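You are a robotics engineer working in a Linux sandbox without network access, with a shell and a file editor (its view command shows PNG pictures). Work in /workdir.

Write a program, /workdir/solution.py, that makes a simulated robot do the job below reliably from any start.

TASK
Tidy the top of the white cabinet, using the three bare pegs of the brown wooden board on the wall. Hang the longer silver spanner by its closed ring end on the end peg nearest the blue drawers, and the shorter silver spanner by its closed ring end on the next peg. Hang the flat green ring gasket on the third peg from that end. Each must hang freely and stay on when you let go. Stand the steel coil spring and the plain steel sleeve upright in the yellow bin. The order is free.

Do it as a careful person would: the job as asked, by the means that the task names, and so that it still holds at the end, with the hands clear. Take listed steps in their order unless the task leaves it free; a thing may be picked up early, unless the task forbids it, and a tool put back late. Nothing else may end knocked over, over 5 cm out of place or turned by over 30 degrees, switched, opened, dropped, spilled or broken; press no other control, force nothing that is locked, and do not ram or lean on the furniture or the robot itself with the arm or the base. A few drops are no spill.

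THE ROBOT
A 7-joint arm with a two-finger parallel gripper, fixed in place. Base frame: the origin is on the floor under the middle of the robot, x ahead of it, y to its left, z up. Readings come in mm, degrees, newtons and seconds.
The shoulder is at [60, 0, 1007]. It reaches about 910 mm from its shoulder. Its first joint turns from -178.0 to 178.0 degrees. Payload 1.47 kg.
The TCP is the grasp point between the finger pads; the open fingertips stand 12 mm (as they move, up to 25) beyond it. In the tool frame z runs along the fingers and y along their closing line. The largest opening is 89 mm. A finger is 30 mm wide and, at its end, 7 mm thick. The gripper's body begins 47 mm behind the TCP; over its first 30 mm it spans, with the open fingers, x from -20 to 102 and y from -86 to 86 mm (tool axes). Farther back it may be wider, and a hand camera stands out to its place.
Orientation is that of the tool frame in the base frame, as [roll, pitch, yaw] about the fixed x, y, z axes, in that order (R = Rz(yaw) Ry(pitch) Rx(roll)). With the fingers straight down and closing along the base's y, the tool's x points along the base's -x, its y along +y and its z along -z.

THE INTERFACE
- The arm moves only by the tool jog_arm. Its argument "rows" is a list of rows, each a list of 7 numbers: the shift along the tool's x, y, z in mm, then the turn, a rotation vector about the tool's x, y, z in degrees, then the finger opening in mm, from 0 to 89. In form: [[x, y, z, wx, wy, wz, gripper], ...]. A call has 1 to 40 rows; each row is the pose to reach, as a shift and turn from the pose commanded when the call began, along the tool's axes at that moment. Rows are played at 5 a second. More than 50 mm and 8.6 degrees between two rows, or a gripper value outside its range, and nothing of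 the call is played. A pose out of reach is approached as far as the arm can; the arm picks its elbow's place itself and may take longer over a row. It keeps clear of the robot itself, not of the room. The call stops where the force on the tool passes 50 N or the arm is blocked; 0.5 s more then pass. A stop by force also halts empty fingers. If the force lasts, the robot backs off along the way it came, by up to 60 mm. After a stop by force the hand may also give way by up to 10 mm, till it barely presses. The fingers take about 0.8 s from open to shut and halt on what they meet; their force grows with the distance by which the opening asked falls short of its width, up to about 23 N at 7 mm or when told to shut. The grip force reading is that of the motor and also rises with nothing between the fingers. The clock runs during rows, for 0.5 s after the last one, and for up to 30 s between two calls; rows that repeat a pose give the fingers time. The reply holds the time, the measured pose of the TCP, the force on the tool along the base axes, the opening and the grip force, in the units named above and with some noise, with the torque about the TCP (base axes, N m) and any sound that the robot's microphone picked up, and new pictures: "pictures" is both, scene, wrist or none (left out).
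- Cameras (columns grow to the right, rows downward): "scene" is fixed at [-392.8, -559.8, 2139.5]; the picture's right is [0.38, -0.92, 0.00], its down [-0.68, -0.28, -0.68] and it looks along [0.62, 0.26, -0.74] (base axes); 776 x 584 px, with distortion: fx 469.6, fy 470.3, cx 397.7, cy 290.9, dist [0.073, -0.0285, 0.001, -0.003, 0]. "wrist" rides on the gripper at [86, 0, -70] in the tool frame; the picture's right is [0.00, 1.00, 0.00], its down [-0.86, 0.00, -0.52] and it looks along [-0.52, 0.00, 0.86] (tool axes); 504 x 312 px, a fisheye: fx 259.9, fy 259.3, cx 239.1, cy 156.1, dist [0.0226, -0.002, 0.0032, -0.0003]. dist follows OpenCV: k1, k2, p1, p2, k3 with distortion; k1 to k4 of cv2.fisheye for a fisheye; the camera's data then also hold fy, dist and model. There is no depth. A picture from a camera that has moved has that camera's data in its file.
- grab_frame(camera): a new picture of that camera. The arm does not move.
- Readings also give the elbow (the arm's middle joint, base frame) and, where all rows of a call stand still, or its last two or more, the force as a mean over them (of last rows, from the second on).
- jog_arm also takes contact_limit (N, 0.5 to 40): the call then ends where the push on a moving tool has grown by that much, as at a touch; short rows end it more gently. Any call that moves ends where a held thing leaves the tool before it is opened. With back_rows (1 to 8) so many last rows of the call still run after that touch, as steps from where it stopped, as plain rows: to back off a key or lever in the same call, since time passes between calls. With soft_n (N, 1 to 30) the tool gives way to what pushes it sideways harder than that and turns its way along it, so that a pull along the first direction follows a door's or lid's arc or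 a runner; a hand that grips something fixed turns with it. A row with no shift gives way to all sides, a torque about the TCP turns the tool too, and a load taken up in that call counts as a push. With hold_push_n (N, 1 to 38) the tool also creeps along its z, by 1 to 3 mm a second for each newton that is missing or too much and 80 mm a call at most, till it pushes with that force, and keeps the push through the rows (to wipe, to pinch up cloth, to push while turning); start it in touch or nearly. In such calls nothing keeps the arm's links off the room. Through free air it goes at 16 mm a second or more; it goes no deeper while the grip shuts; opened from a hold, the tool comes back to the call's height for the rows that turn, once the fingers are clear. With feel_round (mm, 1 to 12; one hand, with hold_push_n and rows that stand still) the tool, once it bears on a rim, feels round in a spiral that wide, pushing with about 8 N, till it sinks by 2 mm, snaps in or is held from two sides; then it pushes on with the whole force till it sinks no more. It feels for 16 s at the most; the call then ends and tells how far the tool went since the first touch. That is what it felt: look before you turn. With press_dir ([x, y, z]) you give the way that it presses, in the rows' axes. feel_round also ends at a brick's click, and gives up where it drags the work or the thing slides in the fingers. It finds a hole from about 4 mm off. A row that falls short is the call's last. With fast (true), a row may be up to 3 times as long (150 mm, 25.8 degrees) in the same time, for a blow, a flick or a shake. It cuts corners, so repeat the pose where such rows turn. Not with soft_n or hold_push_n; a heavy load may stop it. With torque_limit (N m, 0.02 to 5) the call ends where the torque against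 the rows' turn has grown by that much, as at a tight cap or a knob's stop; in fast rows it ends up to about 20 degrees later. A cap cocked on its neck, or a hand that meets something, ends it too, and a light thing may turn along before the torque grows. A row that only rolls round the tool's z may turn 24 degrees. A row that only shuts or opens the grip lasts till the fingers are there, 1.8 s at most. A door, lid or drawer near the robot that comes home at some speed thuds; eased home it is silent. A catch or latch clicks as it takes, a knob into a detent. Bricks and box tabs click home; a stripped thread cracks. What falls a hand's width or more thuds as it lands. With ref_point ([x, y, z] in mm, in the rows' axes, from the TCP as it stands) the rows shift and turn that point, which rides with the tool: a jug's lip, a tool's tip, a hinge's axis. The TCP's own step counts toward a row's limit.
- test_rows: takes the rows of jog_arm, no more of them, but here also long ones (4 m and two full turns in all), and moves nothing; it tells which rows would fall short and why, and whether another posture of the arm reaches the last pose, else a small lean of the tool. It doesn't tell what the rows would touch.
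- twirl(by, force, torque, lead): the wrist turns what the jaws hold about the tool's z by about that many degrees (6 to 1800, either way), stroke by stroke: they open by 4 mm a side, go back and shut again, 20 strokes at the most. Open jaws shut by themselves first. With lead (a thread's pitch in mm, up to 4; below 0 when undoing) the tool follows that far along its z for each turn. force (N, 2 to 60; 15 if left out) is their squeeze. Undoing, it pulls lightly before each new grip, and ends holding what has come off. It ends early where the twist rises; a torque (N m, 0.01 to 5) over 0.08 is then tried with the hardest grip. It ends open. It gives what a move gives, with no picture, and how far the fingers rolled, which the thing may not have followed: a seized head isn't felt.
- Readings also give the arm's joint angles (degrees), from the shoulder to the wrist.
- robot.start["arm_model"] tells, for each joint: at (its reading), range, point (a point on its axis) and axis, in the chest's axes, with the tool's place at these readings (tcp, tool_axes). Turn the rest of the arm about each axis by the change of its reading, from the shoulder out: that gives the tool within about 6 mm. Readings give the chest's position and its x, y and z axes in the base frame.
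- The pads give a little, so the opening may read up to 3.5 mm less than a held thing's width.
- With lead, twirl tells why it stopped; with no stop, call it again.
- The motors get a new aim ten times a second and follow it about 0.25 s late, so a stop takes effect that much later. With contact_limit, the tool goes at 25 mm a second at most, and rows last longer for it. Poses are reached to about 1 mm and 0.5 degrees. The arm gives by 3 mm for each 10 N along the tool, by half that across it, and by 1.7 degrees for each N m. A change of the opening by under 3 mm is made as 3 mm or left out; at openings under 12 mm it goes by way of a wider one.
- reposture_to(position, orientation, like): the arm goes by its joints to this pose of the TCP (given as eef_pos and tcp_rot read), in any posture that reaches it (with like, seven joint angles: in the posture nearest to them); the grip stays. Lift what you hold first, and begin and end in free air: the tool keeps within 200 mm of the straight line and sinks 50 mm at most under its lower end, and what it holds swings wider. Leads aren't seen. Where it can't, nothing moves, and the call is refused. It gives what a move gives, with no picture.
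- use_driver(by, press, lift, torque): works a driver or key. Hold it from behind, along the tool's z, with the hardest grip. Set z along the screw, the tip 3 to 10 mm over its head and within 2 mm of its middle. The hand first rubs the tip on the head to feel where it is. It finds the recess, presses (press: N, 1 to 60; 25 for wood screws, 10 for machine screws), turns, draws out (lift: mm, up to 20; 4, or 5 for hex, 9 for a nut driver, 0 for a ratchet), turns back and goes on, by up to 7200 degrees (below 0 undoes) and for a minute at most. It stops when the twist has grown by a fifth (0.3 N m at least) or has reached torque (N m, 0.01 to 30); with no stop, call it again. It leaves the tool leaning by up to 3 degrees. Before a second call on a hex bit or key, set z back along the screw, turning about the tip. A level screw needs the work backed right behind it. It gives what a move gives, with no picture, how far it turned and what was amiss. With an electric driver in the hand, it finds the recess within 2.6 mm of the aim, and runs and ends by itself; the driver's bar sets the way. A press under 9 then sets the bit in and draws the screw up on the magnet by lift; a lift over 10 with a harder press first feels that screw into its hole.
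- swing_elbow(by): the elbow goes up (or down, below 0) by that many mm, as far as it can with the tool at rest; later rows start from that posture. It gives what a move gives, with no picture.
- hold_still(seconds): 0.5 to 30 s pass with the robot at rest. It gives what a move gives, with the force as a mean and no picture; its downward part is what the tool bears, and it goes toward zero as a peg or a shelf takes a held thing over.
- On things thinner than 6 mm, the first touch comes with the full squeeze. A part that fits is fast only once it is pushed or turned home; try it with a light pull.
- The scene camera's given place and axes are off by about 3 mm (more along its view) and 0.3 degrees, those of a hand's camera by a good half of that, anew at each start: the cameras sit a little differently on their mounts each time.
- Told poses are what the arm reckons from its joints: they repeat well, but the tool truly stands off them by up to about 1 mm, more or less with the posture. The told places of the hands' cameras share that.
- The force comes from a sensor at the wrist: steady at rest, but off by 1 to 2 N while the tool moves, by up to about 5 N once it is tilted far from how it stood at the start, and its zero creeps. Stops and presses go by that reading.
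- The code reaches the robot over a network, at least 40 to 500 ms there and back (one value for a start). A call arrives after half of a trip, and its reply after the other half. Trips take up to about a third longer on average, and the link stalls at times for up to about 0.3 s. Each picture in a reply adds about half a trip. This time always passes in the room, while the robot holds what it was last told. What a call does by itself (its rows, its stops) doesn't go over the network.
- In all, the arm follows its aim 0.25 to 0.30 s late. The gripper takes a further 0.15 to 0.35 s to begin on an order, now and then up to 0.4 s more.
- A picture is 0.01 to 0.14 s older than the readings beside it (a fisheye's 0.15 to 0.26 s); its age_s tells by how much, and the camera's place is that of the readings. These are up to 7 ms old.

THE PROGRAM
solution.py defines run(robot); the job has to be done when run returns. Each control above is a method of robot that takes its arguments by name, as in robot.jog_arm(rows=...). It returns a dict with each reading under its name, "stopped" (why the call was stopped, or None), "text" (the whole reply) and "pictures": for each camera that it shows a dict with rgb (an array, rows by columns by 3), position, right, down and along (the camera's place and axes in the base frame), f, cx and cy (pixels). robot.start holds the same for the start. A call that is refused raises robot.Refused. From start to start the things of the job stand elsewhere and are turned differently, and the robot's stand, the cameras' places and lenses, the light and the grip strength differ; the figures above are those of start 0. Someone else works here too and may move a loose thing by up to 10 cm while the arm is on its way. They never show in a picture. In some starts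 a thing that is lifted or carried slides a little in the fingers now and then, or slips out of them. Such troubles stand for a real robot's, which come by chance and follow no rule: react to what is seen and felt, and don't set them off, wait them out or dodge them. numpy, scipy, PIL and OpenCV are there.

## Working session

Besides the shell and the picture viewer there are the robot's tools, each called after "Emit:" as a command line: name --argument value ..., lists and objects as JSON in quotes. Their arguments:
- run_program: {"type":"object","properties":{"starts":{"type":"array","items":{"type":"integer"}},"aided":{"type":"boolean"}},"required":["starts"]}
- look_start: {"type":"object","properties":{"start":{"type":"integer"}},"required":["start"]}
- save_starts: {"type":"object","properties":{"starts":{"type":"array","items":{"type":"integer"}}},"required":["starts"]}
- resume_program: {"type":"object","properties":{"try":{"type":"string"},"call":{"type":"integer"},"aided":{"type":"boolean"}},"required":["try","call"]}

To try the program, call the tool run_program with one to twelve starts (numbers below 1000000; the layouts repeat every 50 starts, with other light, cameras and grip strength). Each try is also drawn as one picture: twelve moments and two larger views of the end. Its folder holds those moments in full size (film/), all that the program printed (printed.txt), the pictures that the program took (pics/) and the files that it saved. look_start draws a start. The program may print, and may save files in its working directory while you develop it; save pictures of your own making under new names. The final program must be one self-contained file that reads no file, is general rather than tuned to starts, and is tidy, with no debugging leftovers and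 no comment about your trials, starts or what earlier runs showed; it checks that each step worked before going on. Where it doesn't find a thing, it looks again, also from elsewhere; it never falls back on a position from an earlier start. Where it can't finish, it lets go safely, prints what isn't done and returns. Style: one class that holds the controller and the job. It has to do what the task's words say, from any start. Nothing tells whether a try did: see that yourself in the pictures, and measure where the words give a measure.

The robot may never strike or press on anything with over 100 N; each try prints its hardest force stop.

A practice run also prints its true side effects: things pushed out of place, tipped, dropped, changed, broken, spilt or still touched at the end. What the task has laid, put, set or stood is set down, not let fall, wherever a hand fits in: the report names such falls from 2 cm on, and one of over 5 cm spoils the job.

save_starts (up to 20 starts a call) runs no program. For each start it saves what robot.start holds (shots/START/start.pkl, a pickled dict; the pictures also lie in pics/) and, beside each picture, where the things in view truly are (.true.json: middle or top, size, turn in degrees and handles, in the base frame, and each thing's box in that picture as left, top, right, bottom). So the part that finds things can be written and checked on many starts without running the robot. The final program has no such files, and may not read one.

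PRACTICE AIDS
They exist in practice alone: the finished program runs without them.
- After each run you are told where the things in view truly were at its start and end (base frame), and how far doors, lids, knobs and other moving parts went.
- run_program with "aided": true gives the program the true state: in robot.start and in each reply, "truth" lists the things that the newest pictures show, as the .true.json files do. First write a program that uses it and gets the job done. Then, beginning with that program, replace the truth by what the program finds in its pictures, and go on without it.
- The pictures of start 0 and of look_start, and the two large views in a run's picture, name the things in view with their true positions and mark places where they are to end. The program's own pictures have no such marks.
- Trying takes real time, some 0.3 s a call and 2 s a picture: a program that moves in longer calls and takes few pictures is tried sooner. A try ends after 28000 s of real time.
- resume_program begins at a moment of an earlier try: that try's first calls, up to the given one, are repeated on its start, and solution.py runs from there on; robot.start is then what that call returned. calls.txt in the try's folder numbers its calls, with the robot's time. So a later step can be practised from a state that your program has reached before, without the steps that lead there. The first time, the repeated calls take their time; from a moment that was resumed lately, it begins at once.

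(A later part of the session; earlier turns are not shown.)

```bash
cd /workdir; cat src/f_job.py; cat dev/traced.py; cat dev/off.py; cat /tmp/ed.py
```

```text
    # ---------------------------------------------------------------- taking and setting down

    def renewed_path(self, way, at, axes):
        """The path of a way once its place has been seen anew, checked from where the arm stands."""
        for option in self.options(way.thing, way.hold, [(at, axes, 0)], 11 if way.thing.tilt else 6):
            path = self.way_out(option)[0]
            if (path and self.hand_gap(in_steps([self.pose, path[0]], 10, 8), option.parts[0],
                                       option.prisms).min() >= LEAST_GAP
                    and self.best_posture([self.pose] + path, self.obstacles([way.thing.name]), self.joints[None])):
                return path
        return [(point + at - way.at, frame) for point, frame in way.path]

    def go_in(self, path, heights, watch):
        """Follows a path down to each of some heights above its end, and calls watch there. The way back is noted."""
        steps = in_steps([self.pose] + path, 10, 8)
        self.way_back = [self.pose] + steps
        for height in heights:
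            count = next(n for n, (at, _) in enumerate(steps, 1) if at[2] < path[-1][0][2] + height + 5)
            if self.jog(steps[:count], feel=8):
                self.stale = True
                raise Setback("the hand touched something on its way in")
            steps = steps[count - 1:]
            watch()

    def back_out(self):
        """Takes the noted way back into the open, from the part of it where the hand is."""
        if self.way_back:
            nearest = np.argmin([np.linalg.norm(at - self.pose[0]) for at, _ in self.way_back])
            self.jog(self.way_back[:max(nearest, 1)][::-1])
            self.way_back = []

    def take(self, plan):
        """Picks a thing up by the planned hold and lifts it into the open."""
        thing, hold = plan.thing, plan.hold
        way = self.best_way(self.ways_to_take(thing, hold))

        shifted, turned = (way.at - thing.at) @ axes_of(thing), axes_of(thing).T @ way.axes

        def placing():
            return thing.at + axes_of(thing) @ shifted, axes_of(thing) @ turned

        thing.misses += 1
        self.travel(way.joints)
        self.grip(hold.opening)
        self.see_around(thing)
        self.go_in(self.renewed_path(way, *placing()), (50, 10), lambda: self.see_around(thing))
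        source, axes = placing()
        at, frame = source + axes @ hold.offset, axes @ hold.frame
        if thing.kind == "tube":
            if self.jog([(at, frame)], feel=6):
                raise Setback(f"the fingers touched something beside the {thing.name}")
        else:
            self.jog([(at + UP * 8, frame)])
            if not self.jog([(at - UP * 5, frame)], step=2.5, feel=4) or self.pose[0][2] > at[2] + 3.5:
                raise Setback(f"the fingertips did not meet the top beside the {thing.name}")
        width = self.grip(0, press=6 * (thing.kind != "tube"))
        if abs(width - hold.width) > 5:
            self.grip(hold.opening)
            raise Setback(f"the fingers shut to {width:.0f} mm at the {thing.name}")
        self.load = Record(thing=thing, hold=hold, first_hold=hold, later=plan.later, width=width,
                           source=(source, axes, 0), tries=0)
        thing.at, thing.misses = None, 0
        self.back_out()
        if thing.kind == "tube" and not thing.tilt:
            self.see_slide(self.look(at_load=True))
        elif thing.kind != "tube" and not plan.later:
            self.see_load(self.look(at_load=True))

    def set_down(self, way, height, watch):
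        """Lowers the load, from the height on gently, till the surface bears it; lets go and draws back."""
        thing, (at, frame) = way.thing, way.path[-1]
        self.travel(way.joints)
        watch()
        self.go_in(way.path, (height,), watch)
        if not self.jog([(at + UP * 10, frame), (at - UP * 30, frame)], step=2.5, feel=3):
            raise Setback(f"the {thing.name} met nothing where it was to stand")
        self.load = None
        thing.at, thing.yaw = way.at, bearing(way.axes[:, 1]) - 90
        thing.tilt = thing.lying if way.axes[2, 2] < 0.5 else 0.0
        self.grip(way.hold.opening)
        self.back_out()

    def park(self):
        """Sets the load down in the open, or else where it was taken from."""
        thing, hold, source = self.load.thing, self.load.hold, self.load.source
        way = (self.way_to_park(thing, hold, self.load.later or self.load.first_hold, self.pose[0])
               or self.best_way(self.options(thing, hold, [source], 6)))
        if not way:
            raise Setback(f"no free spot was found for the {thing.name}")
        self.set_down(way, 45 if thing.kind == "tube" else 20, lambda: None)
        self.see_again(thing, 25)

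    def stand_in_bin(self):
        def watch():
            view = self.look(at_load=True)
            self.see_slide(view)
            self.see_again(self.bin, 12, self.past_load(view))

        thing = self.load.thing
        way = self.bin.at is not None and self.best_way(self.options(thing, self.load.hold, self.bin_placings(thing), 2))
        if not way:
            raise Setback(f"no clear way leads into the bin with the {thing.name}")
        self.set_down(way, 20, watch)
        thing.done = True
        self.confirm([thing])

    # ---------------------------------------------------------------- hanging

    def aim_at_peg(self, with_tip):
        """The path that threads the load from here, by how its ring and the peg's tip are seen to lie."""
        thing, view = self.load.thing, self.look(at_load=True)
        if not self.see_load(view):
            raise Setback(f"the ring of the {thing.name} is not seen in the hand")
        if with_tip:
            self.see_tip(view, thing.peg)
        way = self.way_to_thread(thing, self.load.hold, self.joints[None])
        if not way:
            raise Setback(f"the arm can't thread the {thing.name} from where it stands")
        return way.path[1:]

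    def hang(self):
        """Threads the load's ring onto its peg, lowers it till the peg bears it, lets go and draws back."""
        thing = self.load.thing
        way = self.way_to_thread(thing, self.load.hold)
        if not way:
            raise Setback(f"the arm can't bring the {thing.name} to its peg")
        self.travel(way.joints, raised=True)
        self.settle(self.aim_at_peg(False)[0])
        path = self.aim_at_peg(True)
        self.way_back = path[:1] + in_steps(path, 4, 8)
        self.settle(path[1])
        if self.jog(path[2:], step=4, feel=5):
            raise Setback(f"the {thing.name} caught on its peg")
        if not self.shift(-UP * (thing.inner + 7), step=2, feel=2):
            raise Setback(f"the peg did not bear the {thing.name}")
        hold, self.load, self.way_back = self.load.hold, None, []
        thing.at, thing.done = self.tips[thing.peg] + (0, 45, -11 - thing.inner), True
        self.grip(hold.opening)
        self.shift(-Y * 110, step=20)
        self.confirm([thing])

    # ---------------------------------------------------------------- the job

    def put_away(self):
        self.load.tries += 1
        if self.load.later or self.load.tries > 3:
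            self.park()
        elif self.load.thing.kind == "tube":
            self.stand_in_bin()
        else:
            self.hang()

    def take_next(self):
        left = [thing for thing in self.things if not thing.done]
        plan = self.next_plan([thing for thing in left if thing.at is not None
                               and (thing.kind != "tube" or self.bin.at is not None)])
        self.vain_surveys = 0 if plan else self.vain_surveys + 1
        if not plan:
            raise Setback(f"the {left[0].name} is " + ("not found" if left[0].at is None else "out of the hand's reach"))
        self.take(plan)

    def tidy(self):
        """Works till all is seen to be done, and tells whether it was. After a setback the top is surveyed anew."""
        setbacks = 0
        for _ in range(4 * MOST_SETBACKS):
            try:
                self.back_out()
                if self.stale:
                    self.survey()
                if self.load:
                    self.put_away()
                elif not all(thing.done for thing in self.things):
                    self.take_next()
                else:
                    self.confirm(self.things)
                    return True
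            except Setback as setback:
                print(f"Setback: {setback}.")
                self.stale = self.stale or not self.load
                setbacks += 1
                if setbacks == MOST_SETBACKS or self.vain_surveys == MOST_VAIN_SURVEYS:
                    break
        return False

    def let_go(self):
        """Brings the hand into the open and sets down what it holds."""
        for _ in range(3):
            try:
                self.back_out()
                if self.load:
                    self.park()
            except Setback as setback:
                print(f"Setback: {setback}.")

    def run(self):
        try:
            self.find_room()
            finished = self.tidy()
        except Setback as setback:
            print(f"Setback: {setback}.")
            finished = False
        self.let_go()
        for thing in self.things:
            if not thing.done:
                print(f"Not done: the {thing.name} is not " + ("in the bin." if thing.kind == "tube" else "on its peg."))
        print("All is done." if finished else "The job could not be seen through.")


def run(robot):
    Tidier(robot).run()
"""Runs the real program and logs; truth, if given, is only logged and compared."""
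import sys,os,time,pickle,traceback; sys.path.insert(0,'/workdir/dev')
os.environ['OMP_NUM_THREADS']='1'
from off import *
from lib import room_of
np.set_printoptions(precision=1,suppress=True,linewidth=200)
def stack(): return '>'.join(f.name for f in traceback.extract_stack() if f.filename.endswith('main.py') and f.name not in('run','tidy','call','put_away','take_next','<lambda>','<genexpr>','<listcomp>'))
class Proxy:
    def __init__(s,robot,t): s._r,s._t=robot,t
    def __getattr__(s,n): return getattr(s._r,n)
    def grab_frame(s,**kw):
        r=s._r.grab_frame(**kw); s._t.keep(r); return r
class Traced(Tidier):
    def __init__(s,robot):
        s.log=[('start',robot.start,None)]; s.out=open('calls.log','w'); s.truth={}; s.first={}; super().__init__(Proxy(robot,s))
        s.room=room_of(robot.start['truth']) if 'truth' in robot.start else None
    def note(s,*a): print(*a,file=s.out,flush=True)
    def call(s,control,**kw):
        t0=time.time()
        try: return super().call(control,**kw)
        except s.robot.Refused as e: s.note('REFUSED',str(e)[:100]); raise
        finally:
            r=s.reading; s.log.append((stack(),r,s.state()))
            if control!='hold_still' or r['stopped']: s.note(len(s.log)-1,stack(),control[:3],len(kw.get('rows',())),'t',r['time'],'at',s.pose[0],'q',np.round(r['joint angles']).astype(int),'F',r['force'],'w',r['gripper_width'],r['stopped'] or '',r.get('sound') or '','real %.1f'%(time.time()-t0))
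    def keep(s,r):
        s.log.append((stack(),{**s.reading,**r},s.state())); s.note(len(s.log)-1,stack(),list(r['pictures']))
        for k,n in NAMES.items():
            for x in r.get('truth',[]):
                if x['name']==n:
                    old=s.truth.get(k); s.truth[k]=x
                    if old and not (s.load and s.load.thing is getattr(s,k)) and not s.first.pop(k,0) and np.linalg.norm(np.subtract(old['centre'],x['centre']))>8: s.note('   TRUTH moved',k,old['centre'],x['centre'],'tilt',x['tilt'])
        if s.load: s.first[[k for k in NAMES if getattr(s,k) is s.load.thing][0]]=1
    def state(s): return dict(base_at=s.base_at.copy(),base_axes=s.base_axes.copy(),mount=s.mount.copy(),clutter=list(s.clutter),load=s.load and (s.load.thing.name,s.load.hold.offset,s.load.hold.frame),things={x.name:(None if x.at is None else np.array(x.at),x.yaw) for x in s.things+[s.bin]},tilts={x.name:x.tilt for x in s.things},done={x.name:x.done for x in s.things})
    def fit(s,*a,**k):
        v,sc=super().fit(*a,**k); st=stack()
        if 'locate' not in st: s.note('   fit',st,'%.2f'%sc,v)
        return v,sc
    def locate(s,th,views,*a):
        f=super().locate(th,views,*a); k=[k for k in NAMES if getattr(s,k) is th][0]
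        err=''
        if k in s.truth and th.kind=='tube':
            x=s.truth[k]; c=s.base_at+s.base_axes@np.array(x['centre']); mid=f.at+turn(UP,f.yaw)@turn(Y,f.tilt)[:,2]*th.height/2
            err=f"tilt {f.tilt:.0f}/{x['tilt']} err {mid-c}"+(f" {(f.yaw-x['yaw']-bearing(s.base_axes[:,0]))%180-90:.0f}" if f.tilt else '')
        elif k in s.truth: T=true_pose(s,k,s.truth[k]); err=f'err {f.at-T[0]}'+(f' {(f.yaw-T[1]+180)%360-180:.1f}' if th.kind in('spanner','bin') else '')
        s.note('   locate',stack(),k,len(views),'%.2f'%f.score,f.at,'%.0f'%f.yaw,err); return f
    def see_slide(s,v):
        th=s.load.thing; k=[k for k in NAMES if getattr(s,k) is th][0]; x=s.truth.get(k); at,fr=s.pose; ax=fr@s.load.hold.frame.T
        if x: s.note('   slide true',(s.base_at+s.base_axes@np.array(x['centre'])-at)@ax+s.load.hold.offset-UP*th.height/2,'tilt',x['tilt'])
        super().see_slide(v)
    def take(s,p):
        s.note('PLAN',p.thing.name,'tilt %.0f'%np.degrees(np.arccos(np.clip(-p.hold.frame[2,2],-1,1)))+('e' if abs(p.hold.frame[2,1])>.5 else 'f' if p.hold.frame[1,1]>0 else ''),'LYING' if p.thing.tilt else '','cost %.0f'%p.hold.cost,'merit %.0f'%p.merit,'park' if p.later else ''); super().take(p)
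    def save(s): pickle.dump(s.log,open('log.pkl','wb'))
import main
def run(robot,cls=Traced):
    s=cls(robot); t0=time.time()
    def say(*a): print(*a,f'[{len(s.log)}]'); s.note('SAY',*a)
    main.print=say
    try: s.run()
    finally: s.save(); print('real %.0fs robot %.0fs calls %d'%(time.time()-t0,s.reading['time'],len(s.log)))
import sys,time,pickle,json,warnings; warnings.simplefilter('ignore')
sys.path.insert(0,'/workdir/dev')
import numpy as np, glob
from ov import load as load_shot
np.set_printoptions(precision=0,suppress=True,linewidth=200)
def source(): return ''.join(open(f).read() for f in sorted(glob.glob('/workdir/src/[a-z]_*.py')))
open('/workdir/dev/main.py','w').write(source())
from main import *
NAMES={'long':'twenty-two millimeter ring spanner','short':'fourteen millimeter ring spanner','gasket':'ring gasket','sleeve':'sleeve for shrinking','spring':'seal spring','bin':'yellow parts bin'}
def set_room(t,O,W):
    t.base_axes=W.T.copy(); t.base_at=-W.T@(O+W[:,1]*40)
def true_pose(t,key,th):
    c=t.base_at+t.base_axes@np.array(th['centre']); yaw=th['yaw']+bearing(t.base_axes[:,0]); z=th['foot_top_z'][0]
    c[2]=z
    if key=='long': yaw+=180; c=c+heading(yaw)*123.3
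    if key=='short': yaw+=180; c=c+heading(yaw)*83.7
    if key=='bin': yaw-=90; c=c+heading(yaw)*4
    return c,(yaw+180)%360-180
def make(i):
    st,T,O,W=load_shot(i)
    t=Tidier(Record(start=st)); set_room(t,O,W)
    for k,n in NAMES.items():
        th=getattr(t,k); th.at,th.yaw=true_pose(t,k,T[n])
    t.stale=False
    return t
import re
def sub(f,a,b,n=1):
    p='/workdir/src/'+f; s=open(p).read()
    assert s.count(a)>=1,(f,a)
    assert n==0 or s.count(a)==n,(f,a,s.count(a))
    open(p,'w').write(s.replace(a,b))
```

Emit:
run_program --starts '[23,24,26,13,67,69,71,75]' --aided true

```text
start 23: the program ran to its end; ended at 433 s after 256 calls; force stops 0; side effects: spring tipped; picture: runs/022_start23/film.png
truly, at the start (base frame, mm): twenty-two millimeter ring spanner middle [428.0, -340.0, 903.0], turned -45.0 degrees; seal ring board sixth peg top [827.0, 84.0, 1404.0], turned -135.0 degrees; fourteen millimeter ring spanner middle [323.0, -425.0, 903.0], turned 136.0 degrees; seal ring board fifth peg top [735.0, 176.0, 1404.0], turned -135.0 degrees; ring gasket middle [166.0, -426.0, 901.0], turned -67.0 degrees; seal ring board fourth peg top [643.0, 268.0, 1404.0], turned -135.0 degrees; seal spring middle [140.0, -570.0, 925.0], turned -77.0 degrees; yellow parts bin middle [303.0, -744.0, 935.0], turned -129.0 degrees; sleeve for shrinking middle [313.0, -545.0, 935.0], turned 0.0 degrees; o-ring middle [552.0, 361.0, 1379.0], turned 135.0 degrees
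truly, at the end (base frame, mm): twenty-two millimeter ring spanner middle [826.0, 84.0, 1266.0], turned 137.0 degrees; seal ring board sixth peg top [827.0, 84.0, 1404.0], turned -135.0 degrees; fourteen millimeter ring spanner middle [736.0, 177.0, 1311.0], turned -1.0 degrees; seal ring board fifth peg top [735.0, 176.0, 1404.0], turned -135.0 degrees; ring gasket middle [640.0, 266.0, 1374.0], turned -46.0 degrees; seal ring board fourth peg top [643.0, 268.0, 1404.0], turned -135.0 degrees; seal spring middle [276.0, -724.0, 929.0], turned -159.0 degrees; yellow parts bin middle [303.0, -744.0, 935.0], turned -129.0 degrees; sleeve for shrinking middle [345.0, -780.0, 939.0], turned 5.0 degrees; o-ring drawer bank number thirty-four drawer middle [287.0, -750.0, 1251.0], slid to 0.0 (shut 0.0, open 158.0); o-ring drawer bank number thirty-three drawer middle [396.0, -640.0, 1251.0], slid to 0.0 (shut 0.0, open 158.0); packing foam middle [184.0, -919.0, 913.0]; seal parts cabinet carbon rings drawer middle [190.0, -544.0, 794.0], slid to 0.0 (shut 0.0, open 396.0); o-ring drawer bank number thirty-five drawer middle [177.0, -859.0, 1251.0], slid to 0.0 (shut 0.0, open 158.0); o-ring drawer bank number twenty-eight drawer middle [287.0, -750.0, 1346.0], slid to 0.0 (shut 0.0, open 158.0); o-ring drawer bank number twenty-seven drawer middle [396.0, -640.0, 1346.0], slid to 0.0 (shut 0.0, open 158.0)
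truly, parts that move: o-ring drawer bank number thirty-one drawer slides from 0 (shut) to 158 (open) mm: 0 at the start, 0 to 0 on the way, 0 at the end; o-ring drawer bank number thirty-two drawer slides from 0 (shut) to 158 (open) mm: 0 at the start, 0 to 0 on the way, 0 at the end; o-ring drawer bank number twenty-five drawer slides from 0 (shut) to 158 (open) mm: 0 at the start, 0 to 0 on the way, 0 at the end; o-ring drawer bank number twenty-six drawer slides from 0 (shut) to 158 (open) mm: 0 at the start, 0 to 0 on the way, 0 at the end; o-ring drawer bank number nineteen drawer slides from 0 (shut) to 158 (open) mm: 0 at the start, 0 to 0 on the way, 0 at the end; o-ring drawer bank number twenty drawer slides from 0 (shut) to 158 (open) mm: 0 at the start, 0 to 0 on the way, 0 at the end; o-ring drawer bank number thirty-three drawer slides from 0 (shut) to 158 (open) mm: 0 at the start, 0 to 0 on the way, 0 at the end; o-ring drawer bank number twenty-seven drawer slides from 0 (shut) to 158 (open) mm: 0 at the start, 0 to 0 on the way, 0 at the end
Setback: the coil spring left the fingers. [175]
All is done. [257]
real 784s robot 432s calls 257

start 24: the program ran to its end; ended at 611 s after 318 calls; force stops 0; side effects: none; picture: runs/022_start24/film.png
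truly, at the start (base frame, mm): twenty-two millimeter ring spanner middle [595.0, -76.0, 903.0], turned -1.0 degrees; seal ring board sixth peg top [525.0, 544.0, 1404.0], turned -90.0 degrees; fourteen millimeter ring spanner middle [562.0, -175.0, 903.0], turned -165.0 degrees; seal ring board fifth peg top [395.0, 544.0, 1404.0], turned -90.0 degrees; ring gasket middle [517.0, -289.0, 901.0], turned 156.0 degrees; seal ring board fourth peg top [265.0, 544.0, 1404.0], turned -90.0 degrees; seal spring middle [437.0, -401.0, 925.0], turned -151.0 degrees; yellow parts bin middle [567.0, -579.0, 935.0], turned 11.0 degrees; sleeve for shrinking middle [671.0, -262.0, 935.0], turned 77.0 degrees; o-ring drawer bank number thirty-one drawer middle [733.0, 38.0, 1251.0], slid to 0.0 (shut 0.0, open 158.0); o-ring drawer bank number twenty-five drawer middle [733.0, 38.0, 1346.0], slid to 0.0 (shut 0.0, open 158.0); o-ring drawer bank number thirty-two drawer middle [733.0, -117.0, 1251.0], slid to 0.0 (shut 0.0, open 158.0); o-ring drawer bank number twenty-six drawer middle [733.0, -117.0, 1346.0], slid to 0.0 (shut 0.0, open 158.0)
truly, at the end (base frame, mm): twenty-two millimeter ring spanner middle [525.0, 546.0, 1267.0], turned 40.0 degrees; seal ring board sixth peg top [525.0, 544.0, 1404.0], turned -90.0 degrees; fourteen millimeter ring spanner middle [395.0, 547.0, 1311.0], turned 75.0 degrees; seal ring board fifth peg top [395.0, 544.0, 1404.0], turned -90.0 degrees; ring gasket middle [265.0, 542.0, 1374.0], turned 0.0 degrees; seal ring board fourth peg top [265.0, 544.0, 1404.0], turned -90.0 degrees; seal spring middle [556.0, -524.0, 929.0], turned 177.0 degrees; yellow parts bin middle [567.0, -579.0, 935.0], turned 11.0 degrees; sleeve for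 shrinking middle [572.0, -612.0, 939.0], turned 51.0 degrees; o-ring middle [135.0, 545.0, 1379.0], turned -180.0 degrees; o-ring middle [135.0, 561.0, 1379.0], turned 180.0 degrees; o-ring middle [5.0, 545.0, 1379.0], turned -180.0 degrees; o-ring middle [5.0, 561.0, 1379.0], turned 180.0 degrees
truly, parts that move: o-ring drawer bank number thirty-one drawer slides from 0 (shut) to 158 (open) mm: 0 at the start, 0 to 0 on the way, 0 at the end; o-ring drawer bank number twenty-five drawer slides from 0 (shut) to 158 (open) mm: 0 at the start, 0 to 0 on the way, 0 at the end; o-ring drawer bank number thirty-two drawer slides from 0 (shut) to 158 (open) mm: 0 at the start, 0 to 0 on the way, 0 at the end; o-ring drawer bank number twenty-six drawer slides from 0 (shut) to 158 (open) mm: 0 at the start, 0 to 0 on the way, 0 at the end; o-ring drawer bank number nineteen drawer slides from 0 (shut) to 158 (open) mm: 0 at the start, 0 to 0 on the way, 0 at the end; o-ring drawer bank number thirty-three drawer slides from 0 (shut) to 158 (open) mm: 0 at the start, 0 to 0 on the way, 0 at the end; o-ring drawer bank number twenty-seven drawer slides from 0 (shut) to 158 (open) mm: 0 at the start, 0 to 0 on the way, 0 at the end; o-ring drawer bank number twenty drawer slides from 0 (shut) to 158 (open) mm: 0 at the start, 0 to 0 on the way, 0 at the end
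Setback: the ring gasket left the fingers. [114]
Setback: the ring gasket caught on its peg. [168]
Setback: the peg did not bear the ring gasket. [178]
Setback: the ring gasket caught on its peg. [187]
Setback: the coil spring is not seen where it was. [262]
All is done. [319]
real 1009s robot 611s calls 319

start 26: the program ran to its end; ended at 3919 s after 1419 calls; force stops 0; side effects: shrink sleeve tipped; picture: runs/022_start26/film.png
truly, at the start (base frame, mm): twenty-two millimeter ring spanner middle [405.0, -363.0, 903.0], turned -45.0 degrees; seal ring board sixth peg top [827.0, 84.0, 1404.0], turned -135.0 degrees; fourteen millimeter ring spanner middle [298.0, -356.0, 903.0], turned 130.0 degrees; seal ring board fifth peg top [735.0, 176.0, 1404.0], turned -135.0 degrees; ring gasket middle [238.0, -490.0, 901.0], turned 44.0 degrees; seal spring middle [528.0, -509.0, 925.0], turned 78.0 degrees; yellow parts bin middle [155.0, -669.0, 935.0], turned 130.0 degrees; sleeve for shrinking middle [557.0, -660.0, 935.0], turned -161.0 degrees
truly, at the end (base frame, mm): twenty-two millimeter ring spanner middle [828.0, 85.0, 1267.0], turned -91.0 degrees; seal ring board sixth peg top [827.0, 84.0, 1404.0], turned -135.0 degrees; fourteen millimeter ring spanner middle [735.0, 177.0, 1311.0], turned 131.0 degrees; seal ring board fifth peg top [735.0, 176.0, 1404.0], turned -135.0 degrees; ring gasket middle [572.0, -567.0, 929.0], turned -47.0 degrees; seal ring board fourth peg top [643.0, 268.0, 1404.0], turned -135.0 degrees; seal spring middle [613.0, -611.0, 925.0], turned 72.0 degrees; yellow parts bin middle [146.0, -691.0, 935.0], turned 135.0 degrees; sleeve for shrinking middle [250.0, -508.0, 935.0], turned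 -100.0 degrees; o-ring drawer bank number thirty-three drawer middle [396.0, -640.0, 1251.0], slid to 0.0 (shut 0.0, open 158.0); seal parts cabinet carbon rings drawer middle [190.0, -544.0, 794.0], slid to 0.0 (shut 0.0, open 396.0); o-ring drawer bank number thirty-four drawer middle [287.0, -750.0, 1251.0], slid to 0.0 (shut 0.0, open 158.0); o-ring drawer bank number thirty-two drawer middle [506.0, -531.0, 1251.0], slid to 0.0 (shut 0.0, open 158.0); o-ring drawer bank number twenty-seven drawer middle [396.0, -640.0, 1346.0], slid to 0.0 (shut 0.0, open 158.0); stubby screwdriver middle [-57.0, -651.0, 916.0], turned -135.0 degrees; o-ring drawer bank number twenty-eight drawer middle [287.0, -750.0, 1346.0], slid to 0.0 (shut 0.0, open 158.0)
truly, parts that move: o-ring drawer bank number thirty-one drawer slides from 0 (shut) to 158 (open) mm: 0 at the start, 0 to 0 on the way, 0 at the end; o-ring drawer bank number thirty-two drawer slides from 0 (shut) to 158 (open) mm: 0 at the start, 0 to 0 on the way, 0 at the end; o-ring drawer bank number twenty-five drawer slides from 0 (shut) to 158 (open) mm: 0 at the start, 0 to 0 on the way, 0 at the end; o-ring drawer bank number twenty-six drawer slides from 0 (shut) to 158 (open) mm: 0 at the start, 0 to 0 on the way, 0 at the end; o-ring drawer bank number thirty-three drawer slides from 0 (shut) to 158 (open) mm: 0 at the start, 0 to 0 on the way, 0 at the end; o-ring drawer bank number nineteen drawer slides from 0 (shut) to 158 (open) mm: 0 at the start, 0 to 0 on the way, 0 at the end; o-ring drawer bank number twenty drawer slides from 0 (shut) to 158 (open) mm: 0 at the start, 0 to 0 on the way, 0 at the end; o-ring drawer bank number twenty-seven drawer slides from 0 (shut) to 158 (open) mm: 0 at the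 start, 0 to 0 on the way, 0 at the end
Setback: the ring gasket left the fingers. [122]
Setback: the hand touched something on its way in. [160]
Setback: the hand touched something on its way in. [202]
Setback: the hand touched something on its way in. [240]
Setback: the hand touched something on its way in. [276]
Setback: the sleeve is not seen where it was. [314]
Setback: the hand touched something on its way in. [352]
Setback: the coil spring is not seen where it was. [391]
Setback: the fingers shut to 0 mm at the coil spring. [435]
Setback: the sleeve left the fingers. [486]
Setback: the sleeve left the fingers. [534]
Setback: the ring gasket is not found. [575]
Setback: the fingers shut to 51 mm at the sleeve. [627]
Setback: the ring gasket is not found. [669]
Setback: the fingers shut to 52 mm at the sleeve. [721]
Setback: the ring gasket is not found. [762]
Setback: the fingers shut to 51 mm at the sleeve. [813]
Setback: the ring gasket is not found. [855]
Setback: the fingers shut to 52 mm at the sleeve. [906]
Setback: the fingers shut to 4 mm at the coil spring. [961]
Setback: the ring gasket is not found. [1002]
Setback: the fingers shut to 51 mm at the sleeve. [1052]
Setback: the ring gasket is not found. [1093]
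Setback: the fingers shut to 52 mm at the sleeve. [1146]
Setback: the ring gasket is not found. [1186]
Setback: the fingers shut to 51 mm at the sleeve. [1237]
Setback: the ring gasket is not found. [1276]
Setback: the fingers shut to 51 mm at the sleeve. [1330]
Setback: the ring gasket is not found. [1369]
Setback: the fingers shut to 51 mm at the sleeve. [1419]
Not done: the ring gasket is not on its peg. [1420]
Not done: the sleeve is not in the bin. [1420]
Not done: the coil spring is not in the bin. [1420]
The job could not be seen through. [1420]
real 10723s robot 3919s calls 1420

start 13: the program ran to its end; ended at 628 s after 342 calls; force stops 0; side effects: none; picture: runs/022_start13/film.png
truly, at the start (base frame, mm): twenty-two millimeter ring spanner middle [523.0, -99.0, 903.0], turned 6.0 degrees; seal ring board sixth peg top [525.0, 544.0, 1404.0], turned -90.0 degrees; fourteen millimeter ring spanner middle [484.0, -176.0, 903.0], turned -4.0 degrees; seal ring board fifth peg top [395.0, 544.0, 1404.0], turned -90.0 degrees; ring gasket middle [459.0, -321.0, 901.0], turned 100.0 degrees; seal ring board fourth peg top [265.0, 544.0, 1404.0], turned -90.0 degrees; seal spring middle [760.0, -276.0, 925.0], turned 51.0 degrees; yellow parts bin middle [639.0, -507.0, 935.0], turned -3.0 degrees; sleeve for shrinking middle [741.0, -40.0, 935.0], turned 174.0 degrees; o-ring drawer bank number thirty-one drawer middle [733.0, 38.0, 1251.0], slid to 0.0 (shut 0.0, open 158.0); o-ring drawer bank number twenty-five drawer middle [733.0, 38.0, 1346.0], slid to 0.0 (shut 0.0, open 158.0); o-ring drawer bank number thirty-two drawer middle [733.0, -117.0, 1251.0], slid to 0.0 (shut 0.0, open 158.0); o-ring drawer bank number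 twenty-six drawer middle [733.0, -117.0, 1346.0], slid to 0.0 (shut 0.0, open 158.0); o-ring drawer bank number nineteen drawer middle [733.0, 38.0, 1441.0], slid to 0.0 (shut 0.0, open 158.0); o-ring drawer bank number twenty drawer middle [733.0, -117.0, 1441.0], slid to 0.0 (shut 0.0, open 158.0); o-ring drawer bank number thirteen drawer middle [733.0, 38.0, 1536.0], slid to 0.0 (shut 0.0, open 158.0)
truly, at the end (base frame, mm): twenty-two millimeter ring spanner middle [524.0, 544.0, 1267.0], turned -112.0 degrees; seal ring board sixth peg top [525.0, 544.0, 1404.0], turned -90.0 degrees; fourteen millimeter ring spanner middle [395.0, 546.0, 1311.0], turned 72.0 degrees; seal ring board fifth peg top [395.0, 544.0, 1404.0], turned -90.0 degrees; ring gasket middle [265.0, 540.0, 1370.0], turned 0.0 degrees; seal ring board fourth peg top [265.0, 544.0, 1404.0], turned -90.0 degrees; seal spring middle [640.0, -478.0, 929.0], turned 77.0 degrees; yellow parts bin middle [639.0, -507.0, 935.0], turned -3.0 degrees; sleeve for shrinking middle [636.0, -566.0, 939.0], turned 155.0 degrees; o-ring middle [135.0, 545.0, 1379.0], turned -180.0 degrees; o-ring middle [135.0, 561.0, 1379.0], turned 180.0 degrees; o-ring middle [5.0, 545.0, 1379.0], turned -180.0 degrees; o-ring middle [5.0, 561.0, 1379.0], turned 180.0 degrees
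truly, parts that move: o-ring drawer bank number thirty-one drawer slides from 0 (shut) to 158 (open) mm: 0 at the start, 0 to 0 on the way, 0 at the end; o-ring drawer bank number twenty-five drawer slides from 0 (shut) to 158 (open) mm: 0 at the start, 0 to 0 on the way, 0 at the end; o-ring drawer bank number thirty-two drawer slides from 0 (shut) to 158 (open) mm: 0 at the start, 0 to 0 on the way, 0 at the end; o-ring drawer bank number twenty-six drawer slides from 0 (shut) to 158 (open) mm: 0 at the start, 0 to 0 on the way, 0 at the end; o-ring drawer bank number nineteen drawer slides from 0 (shut) to 158 (open) mm: 0 at the start, 0 to 0 on the way, 0 at the end; o-ring drawer bank number twenty drawer slides from 0 (shut) to 158 (open) mm: 0 at the start, 0 to 0 on the way, 0 at the end; o-ring drawer bank number thirteen drawer slides from 0 (shut) to 158 (open) mm: 0 at the start, 0 to 0 on the way, 0 at the end; o-ring drawer bank number thirty-three drawer slides from 0 (shut) to 158 (open) mm: 0 at the start, 0 to 0 on the way, 0 at the end
Setback: the ring gasket left the fingers. [110]
Setback: the peg did not bear the ring gasket. [160]
Setback: the sleeve has slid down in the fingers. [190]
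Setback: the sleeve left the fingers. [213]
Setback: the sleeve has slid down in the fingers. [244]
Setback: the sleeve has slid down in the fingers. [266]
All is done. [343]
real 1088s robot 628s calls 343

start 67: the program ran to its end; ended at 667 s after 359 calls; force stops 0; side effects: none; picture: runs/022_start67/film.png
truly, at the start (base frame, mm): twenty-two millimeter ring spanner middle [357.0, -290.0, 903.0], turned 126.0 degrees; seal ring board sixth peg top [756.0, 155.0, 1404.0], turned -135.0 degrees; fourteen millimeter ring spanner middle [235.0, -295.0, 903.0], turned 133.0 degrees; seal ring board fifth peg top [664.0, 247.0, 1404.0], turned -135.0 degrees; ring gasket middle [91.0, -373.0, 901.0], turned -102.0 degrees; seal ring board fourth peg top [572.0, 339.0, 1404.0], turned -135.0 degrees; seal spring middle [331.0, -709.0, 925.0], turned -98.0 degrees; yellow parts bin middle [8.0, -694.0, 935.0], turned -8.0 degrees; sleeve for shrinking middle [214.0, -427.0, 935.0], turned 35.0 degrees; o-ring drawer bank number thirty-one drawer middle [545.0, -350.0, 1251.0], slid to 0.0 (shut 0.0, open 158.0); o-ring drawer bank number twenty-five drawer middle [545.0, -350.0, 1346.0], slid to 0.0 (shut 0.0, open 158.0)
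truly, at the end (base frame, mm): twenty-two millimeter ring spanner middle [758.0, 157.0, 1267.0], turned 61.0 degrees; seal ring board sixth peg top [756.0, 155.0, 1404.0], turned -135.0 degrees; fourteen millimeter ring spanner middle [666.0, 248.0, 1311.0], turned -4.0 degrees; seal ring board fifth peg top [664.0, 247.0, 1404.0], turned -135.0 degrees; ring gasket middle [572.0, 337.0, 1370.0], turned 136.0 degrees; seal ring board fourth peg top [572.0, 339.0, 1404.0], turned -135.0 degrees; seal spring middle [12.0, -663.0, 929.0], turned -133.0 degrees; yellow parts bin middle [8.0, -694.0, 935.0], turned -8.0 degrees; sleeve for shrinking middle [2.0, -727.0, 939.0], turned 18.0 degrees; o-ring middle [481.0, 432.0, 1379.0], turned 135.0 degrees; o-ring middle [492.0, 443.0, 1379.0], turned 135.0 degrees; o-ring middle [389.0, 523.0, 1379.0], turned 135.0 degrees; o-ring middle [400.0, 535.0, 1379.0], turned 135.0 degrees
truly, parts that move: o-ring drawer bank number thirty-one drawer slides from 0 (shut) to 158 (open) mm: 0 at the start, 0 to 0 on the way, 0 at the end; o-ring drawer bank number twenty-five drawer slides from 0 (shut) to 158 (open) mm: 0 at the start, 0 to 0 on the way, 0 at the end; o-ring drawer bank number nineteen drawer slides from 0 (shut) to 158 (open) mm: 0 at the start, 0 to 0 on the way, 0 at the end; o-ring drawer bank number thirteen drawer slides from 0 (shut) to 158 (open) mm: 0 at the start, 0 to 0 on the way, 0 at the end; o-ring drawer bank number thirty-two drawer slides from 0 (shut) to 158 (open) mm: 0 at the start, 0 to 0 on the way, 0 at the end; o-ring drawer bank number thirty-three drawer slides from 0 (shut) to 158 (open) mm: 0 at the start, 0 to 0 on the way, 0 at the end; o-ring drawer bank number twenty-six drawer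 slides from 0 (shut) to 158 (open) mm: 0 at the start, 0 to 0 on the way, 0 at the end; o-ring drawer bank number twenty-seven drawer slides from 0 (shut) to 158 (open) mm: 0 at the start, 0 to 0 on the way, 0 at the end
Setback: the peg did not bear the ring gasket. [138]
Setback: the peg did not bear the ring gasket. [149]
Setback: the peg did not bear the ring gasket. [159]
Setback: the peg did not bear the ring gasket. [199]
Setback: the peg did not bear the ring gasket. [209]
Setback: the ring gasket left the fingers. [210]
Setback: the sleeve is not seen where it was. [247]
All is done. [360]
real 1167s robot 667s calls 360

start 69: the program ran to its end; ended at 432 s after 235 calls; force stops 0; side effects: none; picture: runs/022_start69/film.png
truly, at the start (base frame, mm): twenty-two millimeter ring spanner middle [542.0, 122.0, 903.0], turned -177.0 degrees; seal ring board sixth peg top [475.0, 694.0, 1404.0], turned -90.0 degrees; fourteen millimeter ring spanner middle [434.0, 5.0, 903.0], turned -33.0 degrees; seal ring board fifth peg top [345.0, 694.0, 1404.0], turned -90.0 degrees; ring gasket middle [412.0, -175.0, 901.0], turned -66.0 degrees; seal ring board fourth peg top [215.0, 694.0, 1404.0], turned -90.0 degrees; seal spring middle [674.0, -39.0, 925.0], turned -125.0 degrees; yellow parts bin middle [725.0, -254.0, 935.0], turned -8.0 degrees; sleeve for shrinking middle [813.0, -97.0, 935.0], turned 78.0 degrees; o-ring drawer bank number thirty-two drawer middle [683.0, 33.0, 1251.0], slid to 0.0 (shut 0.0, open 158.0); o-ring drawer bank number thirty-three drawer middle [683.0, -122.0, 1251.0], slid to 0.0 (shut 0.0, open 158.0); o-ring drawer bank number twenty-six drawer middle [683.0, 33.0, 1346.0], slid to 0.0 (shut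 0.0, open 158.0); o-ring drawer bank number twenty-seven drawer middle [683.0, -122.0, 1346.0], slid to 0.0 (shut 0.0, open 158.0); o-ring drawer bank number thirty-one drawer middle [683.0, 188.0, 1251.0], slid to 0.0 (shut 0.0, open 158.0); o-ring drawer bank number twenty drawer middle [683.0, 33.0, 1441.0], slid to 0.0 (shut 0.0, open 158.0); o-ring drawer bank number twenty-five drawer middle [683.0, 188.0, 1346.0], slid to 0.0 (shut 0.0, open 158.0)
truly, at the end (base frame, mm): twenty-two millimeter ring spanner middle [475.0, 696.0, 1267.0], turned 148.0 degrees; seal ring board sixth peg top [475.0, 694.0, 1404.0], turned -90.0 degrees; fourteen millimeter ring spanner middle [345.0, 696.0, 1311.0], turned 121.0 degrees; seal ring board fifth peg top [345.0, 694.0, 1404.0], turned -90.0 degrees; ring gasket middle [215.0, 691.0, 1370.0], turned -1.0 degrees; seal ring board fourth peg top [215.0, 694.0, 1404.0], turned -90.0 degrees; seal spring middle [750.0, -288.0, 929.0], turned -148.0 degrees; yellow parts bin middle [725.0, -254.0, 935.0], turned -8.0 degrees; sleeve for shrinking middle [730.0, -225.0, 939.0], turned 92.0 degrees; o-ring middle [85.0, 695.0, 1379.0], turned -180.0 degrees; o-ring middle [85.0, 711.0, 1379.0], turned 180.0 degrees; o-ring middle [-45.0, 695.0, 1379.0], turned -180.0 degrees; o-ring middle [-45.0, 711.0, 1379.0], turned 180.0 degrees
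truly, parts that move: o-ring drawer bank number thirty-two drawer slides from 0 (shut) to 158 (open) mm: 0 at the start, 0 to 0 on the way, 0 at the end; o-ring drawer bank number thirty-three drawer slides from 0 (shut) to 158 (open) mm: 0 at the start, 0 to 0 on the way, 0 at the end; o-ring drawer bank number twenty-six drawer slides from 0 (shut) to 158 (open) mm: 0 at the start, 0 to 0 on the way, 0 at the end; o-ring drawer bank number twenty-seven drawer slides from 0 (shut) to 158 (open) mm: 0 at the start, 0 to 0 on the way, 0 at the end; o-ring drawer bank number thirty-one drawer slides from 0 (shut) to 158 (open) mm: 0 at the start, 0 to 0 on the way, 0 at the end; o-ring drawer bank number twenty drawer slides from 0 (shut) to 158 (open) mm: 0 at the start, 0 to 0 on the way, 0 at the end; o-ring drawer bank number twenty-five drawer slides from 0 (shut) to 158 (open) mm: 0 at the start, 0 to 0 on the way, 0 at the end; o-ring drawer bank number nineteen drawer slides from 0 (shut) to 158 (open) mm: 0 at the start, 0 to 0 on the way, 0 at the end
Setback: the peg did not bear the ring gasket. [155]
All is done. [236]
real 805s robot 432s calls 236

start 71: the program ran to its end; ended at 434 s after 230 calls; force stops 0; side effects: none; picture: runs/022_start71/film.png
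truly, at the start (base frame, mm): twenty-two millimeter ring spanner middle [466.0, -120.0, 903.0], turned 0.0 degrees; seal ring board sixth peg top [475.0, 494.0, 1404.0], turned -90.0 degrees; fourteen millimeter ring spanner middle [417.0, -230.0, 903.0], turned 17.0 degrees; seal ring board fifth peg top [345.0, 494.0, 1404.0], turned -90.0 degrees; ring gasket middle [383.0, -350.0, 901.0], turned -162.0 degrees; seal ring board fourth peg top [215.0, 494.0, 1404.0], turned -90.0 degrees; seal spring middle [669.0, -397.0, 925.0], turned 92.0 degrees; yellow parts bin middle [509.0, -621.0, 935.0], turned -128.0 degrees; sleeve for shrinking middle [743.0, -431.0, 935.0], turned 148.0 degrees; o-ring drawer bank number thirty-one drawer middle [683.0, -12.0, 1251.0], slid to 0.0 (shut 0.0, open 158.0); o-ring drawer bank number twenty-five drawer middle [683.0, -12.0, 1346.0], slid to 0.0 (shut 0.0, open 158.0); o-ring drawer bank number thirty-two drawer middle [683.0, -167.0, 1251.0], slid to 0.0 (shut 0.0, open 158.0); o-ring drawer bank number twenty-six drawer middle [683.0, -167.0, 1346.0], slid to 0.0 (shut 0.0, open 158.0); o-ring drawer bank number nineteen drawer middle [683.0, -12.0, 1441.0], slid to 0.0 (shut 0.0, open 158.0); o-ring drawer bank number twenty drawer middle [683.0, -167.0, 1441.0], slid to 0.0 (shut 0.0, open 158.0)
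truly, at the end (base frame, mm): twenty-two millimeter ring spanner middle [475.0, 493.0, 1267.0], turned -148.0 degrees; seal ring board sixth peg top [475.0, 494.0, 1404.0], turned -90.0 degrees; fourteen millimeter ring spanner middle [345.0, 496.0, 1311.0], turned 52.0 degrees; seal ring board fifth peg top [345.0, 494.0, 1404.0], turned -90.0 degrees; ring gasket middle [216.0, 492.0, 1373.0], turned 2.0 degrees; seal ring board fourth peg top [215.0, 494.0, 1404.0], turned -90.0 degrees; seal spring middle [459.0, -585.0, 929.0], turned 86.0 degrees; yellow parts bin middle [509.0, -621.0, 935.0], turned -128.0 degrees; sleeve for shrinking middle [527.0, -638.0, 939.0], turned 122.0 degrees; o-ring middle [85.0, 495.0, 1379.0], turned -180.0 degrees; o-ring middle [85.0, 511.0, 1379.0], turned 180.0 degrees; o-ring middle [-45.0, 495.0, 1379.0], turned -180.0 degrees; o-ring middle [-45.0, 511.0, 1379.0], turned 180.0 degrees
truly, parts that move: o-ring drawer bank number thirty-one drawer slides from 0 (shut) to 158 (open) mm: 0 at the start, 0 to 0 on the way, 0 at the end; o-ring drawer bank number twenty-five drawer slides from 0 (shut) to 158 (open) mm: 0 at the start, 0 to 0 on the way, 0 at the end; o-ring drawer bank number thirty-two drawer slides from 0 (shut) to 158 (open) mm: 0 at the start, 0 to 0 on the way, 0 at the end; o-ring drawer bank number twenty-six drawer slides from 0 (shut) to 158 (open) mm: 0 at the start, 0 to 0 on the way, 0 at the end; o-ring drawer bank number nineteen drawer slides from 0 (shut) to 158 (open) mm: 0 at the start, 0 to 0 on the way, 0 at the end; o-ring drawer bank number twenty drawer slides from 0 (shut) to 158 (open) mm: 0 at the start, 0 to 0 on the way, 0 at the end; o-ring drawer bank number thirteen drawer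 slides from 0 (shut) to 158 (open) mm: 0 at the start, 0 to 0 on the way, 0 at the end; o-ring drawer bank number thirty-three drawer slides from 0 (shut) to 158 (open) mm: 0 at the start, 0 to 0 on the way, 0 at the end
Setback: the coil spring is not seen where it was. [174]
All is done. [231]
real 754s robot 434s calls 231

start 75: the program ran to its end; ended at 360 s after 200 calls; force stops 0; side effects: none; picture: runs/022_start75/film.png
truly, at the start (base frame, mm): twenty-two millimeter ring spanner middle [437.0, -319.0, 903.0], turned -43.0 degrees; seal ring board sixth peg top [827.0, 155.0, 1404.0], turned -135.0 degrees; fourteen millimeter ring spanner middle [325.0, -353.0, 903.0], turned -45.0 degrees; seal ring board fifth peg top [735.0, 247.0, 1404.0], turned -135.0 degrees; ring gasket middle [209.0, -424.0, 901.0], turned 4.0 degrees; seal ring board fourth peg top [643.0, 339.0, 1404.0], turned -135.0 degrees; seal spring middle [445.0, -564.0, 925.0], turned 121.0 degrees; yellow parts bin middle [276.0, -670.0, 935.0], turned -91.0 degrees; sleeve for shrinking middle [555.0, -571.0, 935.0], turned -42.0 degrees; o-ring middle [552.0, 432.0, 1379.0], turned 135.0 degrees; o-ring middle [563.0, 443.0, 1379.0], turned 135.0 degrees; o-ring drawer bank number thirty-one drawer middle [616.0, -350.0, 1251.0], slid to 0.0 (shut 0.0, open 158.0)
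truly, at the end (base frame, mm): twenty-two millimeter ring spanner middle [829.0, 157.0, 1267.0], turned -98.0 degrees; seal ring board sixth peg top [827.0, 155.0, 1404.0], turned -135.0 degrees; fourteen millimeter ring spanner middle [736.0, 248.0, 1311.0], turned -82.0 degrees; seal ring board fifth peg top [735.0, 247.0, 1404.0], turned -135.0 degrees; ring gasket middle [641.0, 337.0, 1370.0], turned 136.0 degrees; seal ring board fourth peg top [643.0, 339.0, 1404.0], turned -135.0 degrees; seal spring middle [274.0, -698.0, 929.0], turned 108.0 degrees; yellow parts bin middle [276.0, -670.0, 935.0], turned -91.0 degrees; sleeve for shrinking middle [216.0, -669.0, 939.0], turned -60.0 degrees; o-ring middle [552.0, 432.0, 1379.0], turned 135.0 degrees; o-ring middle [563.0, 443.0, 1379.0], turned 135.0 degrees; o-ring middle [460.0, 523.0, 1379.0], turned 135.0 degrees; o-ring middle [471.0, 535.0, 1379.0], turned 135.0 degrees
truly, parts that move: o-ring drawer bank number thirty-one drawer slides from 0 (shut) to 158 (open) mm: 0 at the start, 0 to 0 on the way, 0 at the end; o-ring drawer bank number twenty-five drawer slides from 0 (shut) to 158 (open) mm: 0 at the start, 0 to 0 on the way, 0 at the end; o-ring drawer bank number nineteen drawer slides from 0 (shut) to 158 (open) mm: 0 at the start, 0 to 0 on the way, 0 at the end; o-ring drawer bank number twenty-six drawer slides from 0 (shut) to 158 (open) mm: 0 at the start, 0 to 0 on the way, 0 at the end; o-ring drawer bank number thirty-two drawer slides from 0 (shut) to 158 (open) mm: 0 at the start, 0 to 0 on the way, 0 at the end; o-ring drawer bank number twenty drawer slides from 0 (shut) to 158 (open) mm: 0 at the start, 0 to 0 on the way, 0 at the end; o-ring drawer bank number thirteen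 drawer slides from 0 (shut) to 158 (open) mm: 0 at the start, 0 to 0 on the way, 0 at the end; o-ring drawer bank number fourteen drawer slides from 0 (shut) to 158 (open) mm: 0 at the start, 0 to 0 on the way, 0 at the end
All is done. [201]
real 598s robot 360s calls 201
```

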